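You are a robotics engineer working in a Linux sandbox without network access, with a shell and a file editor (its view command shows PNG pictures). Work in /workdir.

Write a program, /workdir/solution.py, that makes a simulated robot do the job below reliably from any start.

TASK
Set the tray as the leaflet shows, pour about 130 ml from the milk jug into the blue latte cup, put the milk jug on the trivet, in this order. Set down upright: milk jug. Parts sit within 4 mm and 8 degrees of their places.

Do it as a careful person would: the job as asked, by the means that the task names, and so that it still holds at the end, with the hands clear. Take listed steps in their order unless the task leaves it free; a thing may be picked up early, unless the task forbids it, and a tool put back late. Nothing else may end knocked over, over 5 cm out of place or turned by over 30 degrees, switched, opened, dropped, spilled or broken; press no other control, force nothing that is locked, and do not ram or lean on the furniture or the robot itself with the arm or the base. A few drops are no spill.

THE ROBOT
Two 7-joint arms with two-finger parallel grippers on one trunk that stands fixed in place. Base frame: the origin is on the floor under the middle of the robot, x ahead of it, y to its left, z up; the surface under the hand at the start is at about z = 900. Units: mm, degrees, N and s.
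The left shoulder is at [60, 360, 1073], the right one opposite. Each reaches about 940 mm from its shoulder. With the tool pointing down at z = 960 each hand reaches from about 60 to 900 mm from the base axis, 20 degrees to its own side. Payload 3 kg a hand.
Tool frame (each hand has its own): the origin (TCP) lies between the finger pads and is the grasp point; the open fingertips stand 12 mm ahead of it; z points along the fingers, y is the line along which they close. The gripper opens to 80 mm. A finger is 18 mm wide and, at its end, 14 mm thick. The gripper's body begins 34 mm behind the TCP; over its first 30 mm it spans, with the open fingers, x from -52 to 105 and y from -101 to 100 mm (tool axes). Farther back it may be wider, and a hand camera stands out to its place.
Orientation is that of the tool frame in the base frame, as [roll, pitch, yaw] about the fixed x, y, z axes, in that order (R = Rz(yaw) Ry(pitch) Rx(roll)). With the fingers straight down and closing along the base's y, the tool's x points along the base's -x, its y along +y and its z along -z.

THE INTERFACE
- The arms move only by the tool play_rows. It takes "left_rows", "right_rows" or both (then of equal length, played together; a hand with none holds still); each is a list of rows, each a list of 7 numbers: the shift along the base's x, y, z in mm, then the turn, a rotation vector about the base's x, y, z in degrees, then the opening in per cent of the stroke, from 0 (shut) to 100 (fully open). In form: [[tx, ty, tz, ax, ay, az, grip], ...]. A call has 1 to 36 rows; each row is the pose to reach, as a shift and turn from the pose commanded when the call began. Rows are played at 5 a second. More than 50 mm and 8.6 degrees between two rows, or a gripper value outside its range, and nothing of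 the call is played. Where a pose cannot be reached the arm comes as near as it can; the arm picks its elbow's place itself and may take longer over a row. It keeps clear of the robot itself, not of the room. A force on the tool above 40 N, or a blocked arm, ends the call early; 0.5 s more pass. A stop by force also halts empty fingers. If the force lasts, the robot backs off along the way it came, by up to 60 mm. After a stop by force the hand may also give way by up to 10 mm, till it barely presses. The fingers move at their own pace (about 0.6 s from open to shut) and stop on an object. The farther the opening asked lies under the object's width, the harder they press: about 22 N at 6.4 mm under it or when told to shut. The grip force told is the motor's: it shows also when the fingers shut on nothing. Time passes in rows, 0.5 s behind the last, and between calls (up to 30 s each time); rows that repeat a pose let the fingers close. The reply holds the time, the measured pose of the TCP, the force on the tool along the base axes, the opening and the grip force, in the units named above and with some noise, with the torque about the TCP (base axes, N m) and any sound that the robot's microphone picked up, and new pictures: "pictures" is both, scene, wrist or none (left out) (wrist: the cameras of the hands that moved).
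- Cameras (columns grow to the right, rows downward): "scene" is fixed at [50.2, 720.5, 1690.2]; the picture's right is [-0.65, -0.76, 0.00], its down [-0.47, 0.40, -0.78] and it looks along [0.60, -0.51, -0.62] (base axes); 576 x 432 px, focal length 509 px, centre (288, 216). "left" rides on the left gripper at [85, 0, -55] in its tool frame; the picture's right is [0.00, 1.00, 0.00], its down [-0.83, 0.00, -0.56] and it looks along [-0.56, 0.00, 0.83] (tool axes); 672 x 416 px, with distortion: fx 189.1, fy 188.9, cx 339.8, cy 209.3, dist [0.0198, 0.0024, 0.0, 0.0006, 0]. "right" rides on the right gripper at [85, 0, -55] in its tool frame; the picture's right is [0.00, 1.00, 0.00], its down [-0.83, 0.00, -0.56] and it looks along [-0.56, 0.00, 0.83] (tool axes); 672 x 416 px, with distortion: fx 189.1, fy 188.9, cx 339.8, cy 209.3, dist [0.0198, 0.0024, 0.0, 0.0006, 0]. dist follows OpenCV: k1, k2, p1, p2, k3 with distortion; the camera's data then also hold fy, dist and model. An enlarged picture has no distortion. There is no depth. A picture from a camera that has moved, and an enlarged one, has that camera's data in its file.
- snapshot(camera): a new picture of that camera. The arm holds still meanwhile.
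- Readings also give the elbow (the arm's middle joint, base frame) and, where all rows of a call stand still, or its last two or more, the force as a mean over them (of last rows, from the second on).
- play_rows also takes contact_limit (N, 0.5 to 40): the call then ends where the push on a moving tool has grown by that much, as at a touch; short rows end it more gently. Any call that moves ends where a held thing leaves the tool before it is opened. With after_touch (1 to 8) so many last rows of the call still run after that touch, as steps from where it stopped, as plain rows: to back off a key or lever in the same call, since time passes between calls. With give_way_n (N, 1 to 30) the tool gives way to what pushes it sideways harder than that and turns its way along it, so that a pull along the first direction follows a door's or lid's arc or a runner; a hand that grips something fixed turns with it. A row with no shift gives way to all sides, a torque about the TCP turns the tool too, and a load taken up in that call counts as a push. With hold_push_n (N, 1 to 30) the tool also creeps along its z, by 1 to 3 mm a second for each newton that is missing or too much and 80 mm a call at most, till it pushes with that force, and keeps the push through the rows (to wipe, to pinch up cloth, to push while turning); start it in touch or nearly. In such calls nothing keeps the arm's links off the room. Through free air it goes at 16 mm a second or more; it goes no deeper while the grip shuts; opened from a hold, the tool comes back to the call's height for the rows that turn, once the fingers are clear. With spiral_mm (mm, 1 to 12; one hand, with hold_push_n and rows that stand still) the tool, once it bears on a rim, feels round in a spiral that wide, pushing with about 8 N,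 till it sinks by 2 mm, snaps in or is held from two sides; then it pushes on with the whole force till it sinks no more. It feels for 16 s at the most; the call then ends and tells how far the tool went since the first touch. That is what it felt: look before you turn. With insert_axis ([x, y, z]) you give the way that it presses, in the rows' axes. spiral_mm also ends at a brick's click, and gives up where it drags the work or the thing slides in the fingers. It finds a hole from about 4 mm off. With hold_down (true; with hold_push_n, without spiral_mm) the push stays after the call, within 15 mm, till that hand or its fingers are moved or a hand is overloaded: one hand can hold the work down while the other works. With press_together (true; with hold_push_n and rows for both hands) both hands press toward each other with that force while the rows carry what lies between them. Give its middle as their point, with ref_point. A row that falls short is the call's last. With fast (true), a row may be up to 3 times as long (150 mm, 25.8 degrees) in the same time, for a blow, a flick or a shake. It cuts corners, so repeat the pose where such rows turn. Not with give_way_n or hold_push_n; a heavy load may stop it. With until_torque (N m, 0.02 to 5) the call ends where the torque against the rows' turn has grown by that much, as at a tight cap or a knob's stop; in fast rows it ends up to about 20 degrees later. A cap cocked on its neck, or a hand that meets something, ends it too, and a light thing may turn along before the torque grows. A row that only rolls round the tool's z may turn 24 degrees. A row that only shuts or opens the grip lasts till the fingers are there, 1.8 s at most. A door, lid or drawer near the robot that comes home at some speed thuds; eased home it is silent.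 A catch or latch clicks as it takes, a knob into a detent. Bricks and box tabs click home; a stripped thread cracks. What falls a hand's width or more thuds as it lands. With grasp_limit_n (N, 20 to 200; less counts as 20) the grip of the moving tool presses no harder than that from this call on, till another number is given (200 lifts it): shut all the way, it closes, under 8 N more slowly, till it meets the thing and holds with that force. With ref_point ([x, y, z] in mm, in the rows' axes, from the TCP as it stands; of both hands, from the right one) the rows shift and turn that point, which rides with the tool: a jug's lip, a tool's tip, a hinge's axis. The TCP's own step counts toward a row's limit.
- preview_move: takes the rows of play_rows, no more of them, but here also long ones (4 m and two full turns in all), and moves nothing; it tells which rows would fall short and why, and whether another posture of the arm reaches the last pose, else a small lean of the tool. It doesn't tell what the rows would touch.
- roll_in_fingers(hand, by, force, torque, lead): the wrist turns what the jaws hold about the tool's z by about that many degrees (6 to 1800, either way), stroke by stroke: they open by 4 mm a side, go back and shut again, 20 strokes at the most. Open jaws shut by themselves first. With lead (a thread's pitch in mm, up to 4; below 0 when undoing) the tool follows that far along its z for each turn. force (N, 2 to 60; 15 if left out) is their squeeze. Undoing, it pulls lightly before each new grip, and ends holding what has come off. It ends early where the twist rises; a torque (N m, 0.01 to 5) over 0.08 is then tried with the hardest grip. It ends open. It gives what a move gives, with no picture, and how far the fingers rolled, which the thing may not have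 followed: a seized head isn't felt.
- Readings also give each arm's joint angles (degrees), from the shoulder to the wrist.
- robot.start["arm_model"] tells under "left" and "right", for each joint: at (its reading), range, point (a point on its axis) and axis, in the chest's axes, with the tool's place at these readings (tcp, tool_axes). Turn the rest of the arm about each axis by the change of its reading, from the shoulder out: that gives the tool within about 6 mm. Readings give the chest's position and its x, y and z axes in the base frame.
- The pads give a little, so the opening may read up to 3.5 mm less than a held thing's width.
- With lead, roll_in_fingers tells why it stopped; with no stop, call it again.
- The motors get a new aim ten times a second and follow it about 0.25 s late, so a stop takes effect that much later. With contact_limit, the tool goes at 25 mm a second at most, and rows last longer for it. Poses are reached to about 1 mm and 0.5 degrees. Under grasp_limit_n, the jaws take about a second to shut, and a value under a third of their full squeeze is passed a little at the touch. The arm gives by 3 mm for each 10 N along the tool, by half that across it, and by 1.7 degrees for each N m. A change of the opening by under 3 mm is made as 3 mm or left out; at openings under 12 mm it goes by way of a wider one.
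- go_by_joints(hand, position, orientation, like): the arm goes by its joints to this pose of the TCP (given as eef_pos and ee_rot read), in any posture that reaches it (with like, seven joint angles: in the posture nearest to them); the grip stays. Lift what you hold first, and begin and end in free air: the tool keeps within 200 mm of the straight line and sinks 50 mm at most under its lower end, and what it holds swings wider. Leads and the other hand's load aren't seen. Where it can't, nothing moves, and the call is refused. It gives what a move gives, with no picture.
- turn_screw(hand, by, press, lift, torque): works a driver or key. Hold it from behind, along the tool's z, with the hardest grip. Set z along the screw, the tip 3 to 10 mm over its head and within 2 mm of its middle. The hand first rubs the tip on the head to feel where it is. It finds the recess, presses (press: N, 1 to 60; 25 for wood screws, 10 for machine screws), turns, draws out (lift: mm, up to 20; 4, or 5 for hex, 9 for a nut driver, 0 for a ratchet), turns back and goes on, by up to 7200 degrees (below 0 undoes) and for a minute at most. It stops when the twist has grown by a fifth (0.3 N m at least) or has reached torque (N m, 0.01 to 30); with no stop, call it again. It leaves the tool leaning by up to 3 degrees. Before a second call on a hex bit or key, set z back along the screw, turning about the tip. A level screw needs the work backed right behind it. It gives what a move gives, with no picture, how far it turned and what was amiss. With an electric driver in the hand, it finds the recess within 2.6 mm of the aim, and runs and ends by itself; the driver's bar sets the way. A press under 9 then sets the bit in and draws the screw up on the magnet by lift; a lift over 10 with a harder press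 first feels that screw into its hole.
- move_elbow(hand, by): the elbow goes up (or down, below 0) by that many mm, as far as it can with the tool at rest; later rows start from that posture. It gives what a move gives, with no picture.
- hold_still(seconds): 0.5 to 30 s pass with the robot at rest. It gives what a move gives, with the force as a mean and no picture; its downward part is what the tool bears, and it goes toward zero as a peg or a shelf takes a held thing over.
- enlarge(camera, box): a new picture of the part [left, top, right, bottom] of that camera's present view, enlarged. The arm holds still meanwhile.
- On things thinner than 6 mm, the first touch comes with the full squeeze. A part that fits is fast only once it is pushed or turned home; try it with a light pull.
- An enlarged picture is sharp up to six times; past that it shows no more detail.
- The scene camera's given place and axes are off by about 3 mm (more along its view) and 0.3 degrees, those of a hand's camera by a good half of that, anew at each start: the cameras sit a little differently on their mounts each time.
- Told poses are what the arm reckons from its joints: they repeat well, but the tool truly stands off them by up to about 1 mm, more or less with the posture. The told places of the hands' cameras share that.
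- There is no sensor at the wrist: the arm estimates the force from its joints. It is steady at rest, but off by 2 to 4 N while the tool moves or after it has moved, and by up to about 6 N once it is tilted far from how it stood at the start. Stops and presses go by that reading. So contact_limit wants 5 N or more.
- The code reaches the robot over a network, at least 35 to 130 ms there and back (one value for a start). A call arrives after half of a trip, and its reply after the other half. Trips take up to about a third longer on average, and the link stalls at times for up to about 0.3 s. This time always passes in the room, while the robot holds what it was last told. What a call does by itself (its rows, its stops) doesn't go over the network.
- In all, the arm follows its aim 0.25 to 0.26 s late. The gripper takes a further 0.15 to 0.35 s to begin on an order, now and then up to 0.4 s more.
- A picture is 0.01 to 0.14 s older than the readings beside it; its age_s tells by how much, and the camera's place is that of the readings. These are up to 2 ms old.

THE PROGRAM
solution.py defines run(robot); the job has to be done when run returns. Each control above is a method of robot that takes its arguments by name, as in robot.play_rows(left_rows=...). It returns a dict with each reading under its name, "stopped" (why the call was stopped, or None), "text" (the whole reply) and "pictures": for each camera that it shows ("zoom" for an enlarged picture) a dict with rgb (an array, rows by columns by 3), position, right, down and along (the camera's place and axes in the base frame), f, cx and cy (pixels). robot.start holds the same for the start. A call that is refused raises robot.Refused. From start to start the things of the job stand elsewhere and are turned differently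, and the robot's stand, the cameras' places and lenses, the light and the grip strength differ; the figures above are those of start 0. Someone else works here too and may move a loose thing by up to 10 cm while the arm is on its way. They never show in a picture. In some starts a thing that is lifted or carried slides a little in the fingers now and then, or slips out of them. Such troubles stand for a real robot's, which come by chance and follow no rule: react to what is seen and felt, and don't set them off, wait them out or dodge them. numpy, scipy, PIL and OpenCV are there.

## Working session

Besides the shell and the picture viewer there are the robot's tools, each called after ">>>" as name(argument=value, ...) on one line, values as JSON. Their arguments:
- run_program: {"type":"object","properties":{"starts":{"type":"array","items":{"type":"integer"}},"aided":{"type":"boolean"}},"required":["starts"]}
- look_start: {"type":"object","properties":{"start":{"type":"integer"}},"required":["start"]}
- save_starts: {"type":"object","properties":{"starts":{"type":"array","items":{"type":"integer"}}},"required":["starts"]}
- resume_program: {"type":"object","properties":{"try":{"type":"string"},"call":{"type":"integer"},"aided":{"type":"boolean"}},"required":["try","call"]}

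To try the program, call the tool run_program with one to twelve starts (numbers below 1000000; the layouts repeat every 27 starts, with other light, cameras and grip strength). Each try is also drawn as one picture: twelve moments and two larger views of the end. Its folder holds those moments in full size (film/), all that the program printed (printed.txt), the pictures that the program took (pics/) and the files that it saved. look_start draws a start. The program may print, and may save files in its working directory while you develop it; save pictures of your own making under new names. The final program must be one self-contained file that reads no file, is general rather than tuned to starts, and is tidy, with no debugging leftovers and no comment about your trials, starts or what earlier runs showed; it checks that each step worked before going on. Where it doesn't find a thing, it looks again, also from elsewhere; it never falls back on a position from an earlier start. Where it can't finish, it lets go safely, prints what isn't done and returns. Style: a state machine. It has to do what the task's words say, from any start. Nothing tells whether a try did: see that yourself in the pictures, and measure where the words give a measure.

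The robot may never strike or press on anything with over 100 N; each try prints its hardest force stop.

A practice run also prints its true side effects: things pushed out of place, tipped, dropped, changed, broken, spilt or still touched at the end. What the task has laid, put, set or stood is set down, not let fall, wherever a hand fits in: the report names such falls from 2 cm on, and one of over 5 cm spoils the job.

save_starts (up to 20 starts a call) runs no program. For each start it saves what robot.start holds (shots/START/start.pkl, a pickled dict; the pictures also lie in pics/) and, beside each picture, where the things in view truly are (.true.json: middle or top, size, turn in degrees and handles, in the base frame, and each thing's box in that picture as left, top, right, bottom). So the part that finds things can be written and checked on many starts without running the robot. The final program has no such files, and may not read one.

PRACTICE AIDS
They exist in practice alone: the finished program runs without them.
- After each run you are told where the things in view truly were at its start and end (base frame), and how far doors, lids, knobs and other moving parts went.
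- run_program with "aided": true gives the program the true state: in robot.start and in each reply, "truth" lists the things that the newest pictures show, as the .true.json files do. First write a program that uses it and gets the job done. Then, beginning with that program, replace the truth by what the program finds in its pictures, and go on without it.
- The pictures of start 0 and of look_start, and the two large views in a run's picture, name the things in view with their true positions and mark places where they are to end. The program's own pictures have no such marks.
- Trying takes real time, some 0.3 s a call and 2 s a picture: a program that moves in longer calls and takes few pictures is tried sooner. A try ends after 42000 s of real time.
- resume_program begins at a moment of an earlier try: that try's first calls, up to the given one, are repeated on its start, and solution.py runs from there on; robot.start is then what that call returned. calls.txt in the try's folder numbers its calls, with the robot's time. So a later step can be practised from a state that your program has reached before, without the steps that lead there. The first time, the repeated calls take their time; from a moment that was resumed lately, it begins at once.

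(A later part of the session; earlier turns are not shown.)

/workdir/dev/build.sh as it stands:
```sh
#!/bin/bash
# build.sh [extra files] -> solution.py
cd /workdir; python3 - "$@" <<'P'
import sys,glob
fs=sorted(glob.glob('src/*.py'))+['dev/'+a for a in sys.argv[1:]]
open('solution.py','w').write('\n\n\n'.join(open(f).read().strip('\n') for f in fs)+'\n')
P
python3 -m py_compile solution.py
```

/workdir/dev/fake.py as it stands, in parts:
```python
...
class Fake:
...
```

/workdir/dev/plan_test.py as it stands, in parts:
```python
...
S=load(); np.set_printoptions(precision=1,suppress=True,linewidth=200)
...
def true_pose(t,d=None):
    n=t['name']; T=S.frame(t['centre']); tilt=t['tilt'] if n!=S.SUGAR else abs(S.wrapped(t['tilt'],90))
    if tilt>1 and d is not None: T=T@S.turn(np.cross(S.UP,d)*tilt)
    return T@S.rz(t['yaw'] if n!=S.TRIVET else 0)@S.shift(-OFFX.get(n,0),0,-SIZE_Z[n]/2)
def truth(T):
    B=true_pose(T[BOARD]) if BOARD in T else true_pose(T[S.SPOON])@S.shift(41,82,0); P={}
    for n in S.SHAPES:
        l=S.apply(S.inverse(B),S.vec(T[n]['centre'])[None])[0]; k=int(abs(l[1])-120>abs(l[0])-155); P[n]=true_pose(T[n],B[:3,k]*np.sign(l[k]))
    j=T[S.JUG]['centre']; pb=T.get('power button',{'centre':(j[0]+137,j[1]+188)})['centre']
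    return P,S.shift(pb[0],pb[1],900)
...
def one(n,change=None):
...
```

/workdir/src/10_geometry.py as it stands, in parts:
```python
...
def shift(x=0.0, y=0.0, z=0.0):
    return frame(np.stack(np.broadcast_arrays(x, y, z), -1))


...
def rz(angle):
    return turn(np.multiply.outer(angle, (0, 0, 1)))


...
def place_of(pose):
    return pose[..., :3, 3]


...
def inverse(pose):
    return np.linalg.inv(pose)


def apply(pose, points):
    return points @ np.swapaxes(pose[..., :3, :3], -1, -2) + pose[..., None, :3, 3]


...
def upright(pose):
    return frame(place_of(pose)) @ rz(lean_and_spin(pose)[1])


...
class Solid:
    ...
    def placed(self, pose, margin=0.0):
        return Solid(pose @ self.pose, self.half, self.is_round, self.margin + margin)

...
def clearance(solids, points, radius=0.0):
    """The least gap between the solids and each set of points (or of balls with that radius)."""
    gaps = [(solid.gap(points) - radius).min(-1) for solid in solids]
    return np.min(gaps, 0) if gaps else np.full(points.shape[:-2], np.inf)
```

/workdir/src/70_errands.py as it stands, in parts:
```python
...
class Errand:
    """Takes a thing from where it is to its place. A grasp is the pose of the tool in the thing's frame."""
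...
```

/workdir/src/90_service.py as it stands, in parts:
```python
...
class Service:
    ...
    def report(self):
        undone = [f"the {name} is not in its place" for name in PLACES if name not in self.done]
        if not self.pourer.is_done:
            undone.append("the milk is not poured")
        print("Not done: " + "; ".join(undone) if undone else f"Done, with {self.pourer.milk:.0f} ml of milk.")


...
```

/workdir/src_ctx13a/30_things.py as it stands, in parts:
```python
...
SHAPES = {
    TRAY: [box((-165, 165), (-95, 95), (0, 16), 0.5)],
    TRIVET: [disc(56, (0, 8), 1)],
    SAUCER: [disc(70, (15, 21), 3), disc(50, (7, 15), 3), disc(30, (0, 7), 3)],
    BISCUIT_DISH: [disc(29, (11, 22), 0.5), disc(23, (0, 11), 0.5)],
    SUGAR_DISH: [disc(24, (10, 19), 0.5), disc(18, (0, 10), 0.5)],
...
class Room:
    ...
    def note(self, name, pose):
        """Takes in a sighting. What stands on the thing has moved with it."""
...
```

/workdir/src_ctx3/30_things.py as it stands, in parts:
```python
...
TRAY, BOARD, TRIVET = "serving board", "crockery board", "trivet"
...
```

```bash
cd /workdir && cat src/80_pour.py; cat dev/vf.py; head -c 1500 tmp/e38.py
```

```text
# ---------------------------------------------------------------- pouring

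MILK = 130.0
SPOUT = vec(-57.5, 0, 108)
WATCH_FROM = [(-20, 200, 330), (-90, 220, 300), (30, 150, 380)]


def cup_radius(height):
    return 35.1 + 0.176 * height


def cup_volume(height):
    """Millilitres up to that height, from an arbitrary mark."""
    return np.pi * cup_radius(height) ** 3 / (3 * 0.176) / 1000


def drink_level(view, cup, blinds, highest):
    """The height in the cup at which the drink meets the dark wall, and how clearly that shows."""
    heights, ring = np.arange(12, highest, 0.25), oval(1.0)[:-1:2]

    def rings(outward):
        flat = (cup_radius(heights) + outward)[:, None, None] * ring
        return np.concatenate([flat, np.broadcast_to(heights[:, None, None], flat.shape[:2] + (1,))], -1)

    points, eye = rings(0), apply(inverse(cup), view.eye[None])[0]
    at_rim = points + (eye - points) * (65 - points[..., 2:]) / (eye[2] - points[..., 2:])
    seen = (length(at_rim[..., :2]) < 44) & view.shows(apply(cup, points), blinds)
    inner, outer = [view.sample(view.project(apply(cup, rings(outward))), 0.7) for outward in (-0.6, 0.6)]
    step = (inner[..., 0] - outer[..., 0]) / (inner[..., 0] + outer[..., 0] + 0.15)
    clearness = (step * seen).sum(1) / np.maximum(seen.sum(1), 16)
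    peak = np.argmax(clearness)
    weights = np.maximum(clearness - 0.7 * clearness[peak], 0) * (np.abs(heights - heights[peak]) < 2.5) + 1e-12
    return np.average(heights, weights=weights), clearness[peak]


def pouring(cup, heading, tilt):
    """Poses of the jug, tilted toward the heading with its spout low over the cup.

    It swings round to that heading while it is still dry, which spares the wrist at both ends of the tilt.
    """
    heading = heading + np.interp(tilt, (0, 40), (18, 0))
    forward = np.interp(tilt, (0, 20, 40, 55), (-56, -31, -17, -15))
    height = np.interp(tilt, (0, 20, 40, 55, 75), (140, 127, 105, 90, 86))
    return frame(place_of(cup)) @ rz(heading) @ shift(forward, 0, height) @ rz(180) @ ry(-tilt) @ frame(-SPOUT)


class Pourer:
    """Pours with the right hand while the left hand's camera watches the drink rise."""

    FLOW = 9.0          # ml a second
    PER_DEGREE = 9.5    # ml that the jug gives for each degree
    LAG = 0.4           # seconds that the milk runs on after a picture, if the jug goes back at once
    DRY_TILT, FULL_TILT = 34.0, 77.0

    def __init__(self, scout):
        self.scout, self.room = scout, scout.room
        self.watcher, self.arm = scout.arms
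        self.espresso = self.level = None
        self.milk, self.tilt, self.heading, self.posts = 0.0, self.DRY_TILT, 0.0, 0

    @property
    def is_done(self):
        return self.milk > 0.95 * MILK

    def post_watcher(self):
        cup = place_of(self.room.pose(CUP))
        eye, self.posts = cup + WATCH_FROM[self.posts % len(WATCH_FROM)], self.posts + 1
        if not self.scout.post(self.watcher, eye, square(cup + 50 * UP, 60)):
            raise Stuck("there is no place to watch the cup from")

    def measure(self, find_cup=False):
        """Reads how much milk is in the cup. Returns the time of the reading."""
        views = self.scout.close_ups(CUP, self.room.pose(CUP), [self.watcher])
        if not views or find_cup and not self.scout.track(CUP, [self.watcher], views):
            raise Lost(CUP)
        highest = 62 if find_cup else min(self.level + 9, 62)
        level, clearness = drink_level(views[0], self.room.pose(CUP), self.scout.blinds(CUP), highest)
        if clearness < (0.08 if find_cup else 0.04):
            raise Trouble("the drink's level doesn't show")
        self.level, self.espresso = level, self.espresso or level
        self.milk = max(cup_volume(level) - cup_volume(self.espresso), 0)
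        return self.arm.link.readings["time_s"]

    def tools(self, tilts, heading=None):
        heading = self.heading if heading is None else heading
        return pouring(self.room.pose(CUP), heading, vec(tilts)) @ inverse(self.arm.in_hand)

    def cost(self, heading):
        """What it takes to pour toward that heading. The last degrees of the tilt may be out of reach, at a price."""
        arm, solids, tilts = self.arm, self.room.solids([JUG, CUP]), np.arange(0, 73, 4)
        path = self.tools(tilts, heading)
        cost, joints = arm.kinematics.rate(arm.joints, path[:1], arm.in_hand)
        stance = Stance(arm.kinematics, joints[0], path[0], arm.opening, JUG, arm.in_hand)
        if clearance(solids, apply(path, stance.skin)).min() < 0:
            return np.inf
        history = stance.along(path)[0]
        strain = np.minimum(arm.kinematics.strain(history), np.where(tilts > 60, 4, np.inf))
        return cost[0] + strain.max() + strain.mean() + stance.crowding(path, history, solids)

    def come_up(self):
        """Brings the jug beside the cup and tilts it as far as it stays dry."""
        self.measure(find_cup=True)
        headings = np.arange(-40.0, 30, 5)
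        for self.heading in headings[cheapest(vec([self.cost(heading) for heading in headings]), 3)]:
            if self.room.move(self.arm, self.tools([0]), 0.45):
                return
        raise Stuck("there is no way to pour")

    def pour(self):
        """Tilts on so that the milk runs evenly, and back just before there is enough. Ripples are smoothed out."""
        arm = self.arm
        self.tilt = max(self.DRY_TILT, self.tilt - 10)
        try:
            arm.follow(self.tools(np.linspace(0, self.tilt, 12)), 0.4)
            then = self.measure(find_cup=True)
            milk, flow, hold = self.milk, 0.0, 0.0
            while self.tilt < self.FULL_TILT:
                step = np.clip(1.3 * flow / self.PER_DEGREE + 0.2 * (self.FLOW - flow), 0, 2)
                self.tilt += step
                if arm.play(self.tools([self.tilt - step / 2, self.tilt])):
                    raise Stopped("the pouring arm was stopped")
                now = self.measure()
                cycle, then = now - then, now
                surprise = self.milk - milk - flow * cycle
                milk, flow = milk + flow * cycle + 0.6 * surprise, max(flow + 0.2 * surprise / cycle, 0)
                hold = (MILK - milk) / max(flow, 2) - self.LAG
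                if hold < cycle:
                    break
            onward = np.arange(np.clip(round(5 * hold), 0, 8) + 1) * 0.2 * flow / self.PER_DEGREE
            arm.play(self.tools(self.tilt + np.concatenate([onward[1:], onward[-1] - (6, 13, 19, 23)])))
        finally:
            tilt = tilt_of(self.room.pose(JUG))
            arm.follow(self.tools(np.linspace(tilt, 0, 12)), 0.45)
        self.measure(find_cup=True)
# vf.py RUN : checks plain runs from their own last pictures. END holds the true end poses (tray x,y,yaw; lump x,y; cup x,y,yaw)
import sys,re; sys.path.insert(0,'/workdir/dev')
from b2 import *
def pics(run):
    out=[]
    for f in sorted(glob.glob(f'/workdir/runs/{run}/pics/*_zoom.json')):
        j=json.load(open(f)); j['file']=f.replace('.json','.png'); out.append(j)
    return out
def view(j):
    j=dict(j); j['rgb']=cv2.imread(j['file'])[...,::-1]
    v=View(j,frame((0,0,5000)),80,np.zeros(3),np.full(3,np.percentile(j['rgb'],97))); v.raw=j['rgb']; return v
def framed(j,p):
    C=camera_pose(j); l=(p-place_of(C))@C[:3,:3]; u=vec(j['cx'],j['cy'])+j['f']*l[:2]/l[2]
    return length(u-(336,208))/ (j['f']/l[2]) if l[2]>0 else 1e9, j['f']/l[2]
def rect(v,T,half,n=300):
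    a,b=np.meshgrid(np.linspace(-half,half,n),np.linspace(half,-half,n)); P=apply(T,np.stack([a,b,0*a],-1).reshape(-1,3)); u=v.project(P).reshape(n,n,2).astype(np.float32)
    im=cv2.remap(np.ascontiguousarray(v.raw),u,None,cv2.INTER_CUBIC); return (255*(im/max(im.max(),1))**0.7).astype(np.uint8)
def verify(RUN,END):
    tiles=[]
    for s,(tr,sa,cu,gr,bl,bi,lu,sp,ju,tv,tv0) in END.items():
        T=shift(tr[0],tr[1],900)@rz(tr[2]); e=lambda p,x,y: length(vec(p[:2])-at(T,x,y)[:2])
        cup=shift(cu[0],cu[1],918.5)@rz(cu[2])@shift(-17.5); jug=shift(ju[0],ju[1])@rz(ju[2])@shift(-11.3)
        J=pics(f'{RUN}_start{s}'); L=[j for j in J if framed(j,vec(lu[0],lu[1],927))[0]<8][-2:]
        V=[view(j) for j in L]; G=shift(lu[0],lu[1],919)@rz(tr[2])
        m=best_fit(LOOKS[SUGAR],G@rz(np.arange(0,90,10)),V,2.5,vec(6,6,2,1,1,30))
        C=[j for j in J if framed(j,at(cup,17,0,33))[0]<22 and j['position'][2]>1200]; lv=[]
        for j in C:
            v=view(j); P=best_fit(LOOKS[CUP],jitter(cup,LOOKS[CUP],1.5,0.1),[v],2.5,vec(6,6,0.3,0.3,0.3,3),drift=0)
            h,c=drink_level(v,P.pose,(),62)
            if P.share>0.45 and c>0.08: lv.append(h)
        print(s,'saucer %.1f cup %.1f/%d green %.1f blue %.1f biscuit %.1f lump %.1f/%d (seen %.0f) spoon %.1f/%d jug %.1f trivet moved %.0f'%(e(sa,-78,0),e(place_of(cup),-78,0),wrapped(cu[2]-tr[2]-180),e(gr,48,34),e(bl,122,34),e(bi,48,34),e(lu,122,34),wrapped(lu[2]-tr[2],90),wrapped(yaw_of(m.pose)-tr[2],90),e(sp,80,-52),wrapped(sp[2]-tr[2]),length(place_of(jug)[:2]-tv),length(vec(tv)-tv0)),
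              'levels',np.round(lv[:3],1),np.round(lv[-3:],1),'ml %.0f'%(cup_volume(np.median(lv[-3:]))-cup_volume(np.median(lv[:4]))),flush=True)
        t=np.hstack([rect(v,G@shift(z=16),30,120) for v in V]); cv2.putText(t,str(s),(2,12),0,0.4,(255,255,0)); tiles.append(t)
    tiles+=[0*tiles[0]]*(-len(tiles)%4)
    cv2.imwrite('/workdir/tmp/a.png',np.vstack([np.hstack(tiles[i:i+4]) for i in range(0,len(tiles),4)])[...,::-1])
if __name__=='__main__':
    g={}; exec(open(sys.argv[1]).read(),g); verify(g['RUN'],g['END'])
END={
1010:[(505,111,-90),(505,190),(506,206,90),(539,63),(540,-11),(540,63),(538,-10,-180),(454,31,-90),(794,-102,150),(803,-107),(794,-143)],
1011:[(587,218,-92),(591,296),(590,313,91),(620,170),(617,95),(619,170),(618,96,-92),(533,141,-90),(817,-10,149),(827,-17),(846,-62)],
1012:[(545,198,-88),(544,276),(543,293,93),(582,152),(583,77),(581,152),(582,77,-88),(497,115,-86),(847,-27,152),(856,-32),(845,-76)],
1013:[(594,281,-88),(591,360),(590,375,92),(630,234),(632,160),(629,233),(630,160,2),(545,200,-88),(887,50,152),(898,44),(888,3)],
1014:[(555,60,-90),(555,139),(555,156,90),(589,13),(589,-62),(586,14),(588,-62,-1),(501,-20,-87),(845,-186,150),(856,-192),(856,-192)],
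1015:[(655,260,-90),(655,339),(657,355,87),(690,212),(689,138),(690,211),(689,138,-180),(604,180,-89),(886,34,150),(895,27),(911,-15)],
1017:[(539,232,-88),(538,311),(537,326,91),(575,185),(577,110),(576,186),(576,110,1),(490,151,-88),(851,-19,152),(859,-24),(857,-71)],
1018:[(495,112,-87),(492,190),(490,207,93),(531,66),(535,-9),(531,67),(535,-9,-178),(445,31,-89),(742,-108,153),(752,-113),(759,-154)],
1019:[(600,172,-91),(601,249),(603,267,87),(634,124),(634,50),(634,123),(632,50,-180),(548,92,-92),(899,-74,150),(907,-79),(897,-122)],
1021:[(505,160,-90),(506,238),(506,255,90),(539,113),(540,39),(541,111),(538,37,0),(453,81,-88),(747,-75,150),(757,-81),(765,-124)],
}
RUN='038'
```

```bash
cd /workdir && cat > dev/mc.py <<'E'
# Monte Carlo of the planner on the kinematic fake: moved things, noise, redos
import sys,io,contextlib; sys.path.insert(0,'/workdir/dev')
import plan_test as pt
from plan_test import *
RAD={S.TRIVET:56,S.SAUCER:70,S.BISCUIT_DISH:29,S.SUGAR_DISH:24,S.BISCUIT:17,S.SUGAR:11,S.SPOON:11,S.CUP:50,S.JUG:46}
def trial(n,seed):
    rng=np.random.default_rng(seed*100+n); note=[]
    T=Fake(S,n).T; P0,M=truth(T)
    B=true_pose(T[BOARD]) if BOARD in T else true_pose(T[S.SPOON])@S.shift(41,82,0)
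    def change(P):
        for k in P:
            P[k]=S.shift(*rng.normal(0,0.7,2))@P[k]@S.rz(rng.uniform(0,360) if k in(S.SAUCER,S.BISCUIT_DISH,S.SUGAR_DISH,S.BISCUIT,S.TRIVET) else rng.normal(0,1))
        k=list(RAD)[rng.integers(len(RAD))]
        for _ in range(60):
            a=rng.uniform(0,2*np.pi); d=rng.uniform(40,100); Q=S.shift(d*np.cos(a),d*np.sin(a))@S.upright(P[k])
            l=S.apply(S.inverse(B),S.place_of(Q)[None])[0]; Q[2,3]=S.BOARD_TOP if abs(l[0])<155 and abs(l[1])<120 else 900
            sol=[s.placed(P[o]) for o in P if o!=k for s in S.SHAPES[o]]+[s.placed(M) for s in S.FURNITURE]
            skin=S.apply(Q,np.concatenate([s.skin(12) for s in S.SHAPES[k]]))
            if S.clearance(sol,skin)>3:
                P[k]=Q; note.append(f'{k} moved {d*np.cos(a):.0f},{d*np.sin(a):.0f} to {S.place_of(Q).round()}'); break
    redo=list(S.PLACES)[rng.integers(8)]; left=[int(rng.random()<0.5)]
    chk=S.Errand.check
    def check(s):
        if s.name==redo and left[0]:
            left[0]-=1; note.append('redo '+redo); s.room.poses[redo]=S.shift(*rng.normal(0,2,2))@s.room.poses[redo]; chk(s); return False
        return chk(s)
    S.Errand.check=check
    buf=io.StringIO()
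    try:
        with contextlib.redirect_stdout(buf): job=one(n,change)
    finally: S.Errand.check=chk
    lines=buf.getvalue().strip().split('\n'); u=[]
    for l in lines:
        l=l.strip()
        if l not in u: u.append(l)
    ok='Not done' not in buf.getvalue()
    print('OK ' if ok else 'BAD',n,seed,note,'|',len(lines),' / '.join(u[:-1])[:400],flush=True)
if __name__=='__main__':
    for seed in range(int(sys.argv[1]),int(sys.argv[2])):
        for n in (map(int,sys.argv[3:]) if sys.argv[3:] else range(27)): trial(n,seed)
E
export OMP_NUM_THREADS=1 OPENBLAS_NUM_THREADS=1
(python3 dev/mc.py 0 2 > tmp/mc1 2>&1 & python3 dev/mc.py 2 4 > tmp/mc2 2>&1; wait); echo finished
```

```text
Still running in the background as job /tmp/bash_jobs.1000/b34b876ea76e (pid 28187).
```

```bash
cd /workdir && cat tmp/mc1 tmp/mc2 | cut -c1-3 | sort | uniq -c; grep -hv '^OK' tmp/mc1 tmp/mc2 | cut -c1-420; echo; grep -h '^OK' tmp/mc1 tmp/mc2 | grep -E 'no way|short|refus|leaves' | cut -c1-300
```

```text
      1 BAD
    107 OK 
BAD 18 2 ['milk jug moved -26,31 to [692. 165. 900.]'] | 13 18 blue latte cup: there is no way to take the blue latte cup / blue latte cup: there is no way to take the blue latte cup / Not done: the blue latte cup is not in its place; the milk jug is not in its place; the milk is not poured

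OK  10 0 ['milk jug moved 45,-74 to [815.  20. 900.]', 'redo blue latte cup'] | 6 10 blue latte cup: the blue latte cup doesn't sit right / trivet: there is no way to take the trivet / Done, with 129 ml of milk.
OK  16 0 ['sugar lump moved -25,-74 to [ 699. -186.  910.]', 'redo sugar lump'] | 6 16 sugar lump: the sugar lump doesn't sit right / trivet: there is no way to take the trivet / Done, with 129 ml of milk.
OK  16 1 ['latte saucer moved 66,10 to [775.   1. 910.]'] | 5 16 trivet: there is no way to take the trivet / trivet: there is no way to take the trivet / Done, with 129 ml of milk.
OK  18 1 ['milk jug moved 40,-56 to [758.  77. 900.]'] | 5 18 trivet: there is no way to take the trivet / trivet: there is no way to take the trivet / Done, with 129 ml of milk.
OK  12 2 ['sugar lump moved -72,15 to [438.   6. 900.]', 'redo latte saucer'] | 7 12 latte saucer: the latte saucer doesn't sit right / blue latte cup: there is no way to the place of the blue latte cup / Done, with 129 ml of milk.
OK  16 2 ['milk jug moved 36,-46 to [853. 144. 900.]'] | 5 16 trivet: there is no way to take the trivet / trivet: there is no way to take the trivet / Done, with 129 ml of milk.
OK  20 2 ['milk jug moved 5,-79 to [774.  15. 900.]', 'redo blue latte cup'] | 6 20 blue latte cup: the blue latte cup doesn't sit right / trivet: there is no way to take the trivet / Done, with 129 ml of milk.
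OK  1 3 ['sugar dish moved -39,42 to [ 420. -121.  900.]', 'redo biscuit dish'] | 4 1 biscuit dish: the biscuit dish doesn't sit right / milk jug: the left arm has no way out / Done, with 129 ml of milk.
OK  14 3 ['milk jug moved 18,-75 to [787. 119. 900.]'] | 5 14 trivet: there is no way to take the trivet / trivet: there is no way to take the trivet / Done, with 129 ml of milk.
OK  16 3 ['milk jug moved 36,-44 to [854. 146. 900.]', 'redo latte saucer'] | 6 16 latte saucer: the latte saucer doesn't sit right / trivet: there is no way to take the trivet / Done, with 129 ml of milk.
OK  18 3 ['milk jug moved 75,-57 to [792.  76. 900.]'] | 5 18 trivet: there is no way to take the trivet / trivet: there is no way to take the trivet / Done, with 129 ml of milk.
```

```bash
cd /workdir && bash dev/build.sh && cp -r src src_ctx14a && cp solution.py tmp/solution_041.py && grep -n "truth\|open(\|pickle" solution.py | head
```

```text
(no output)
```

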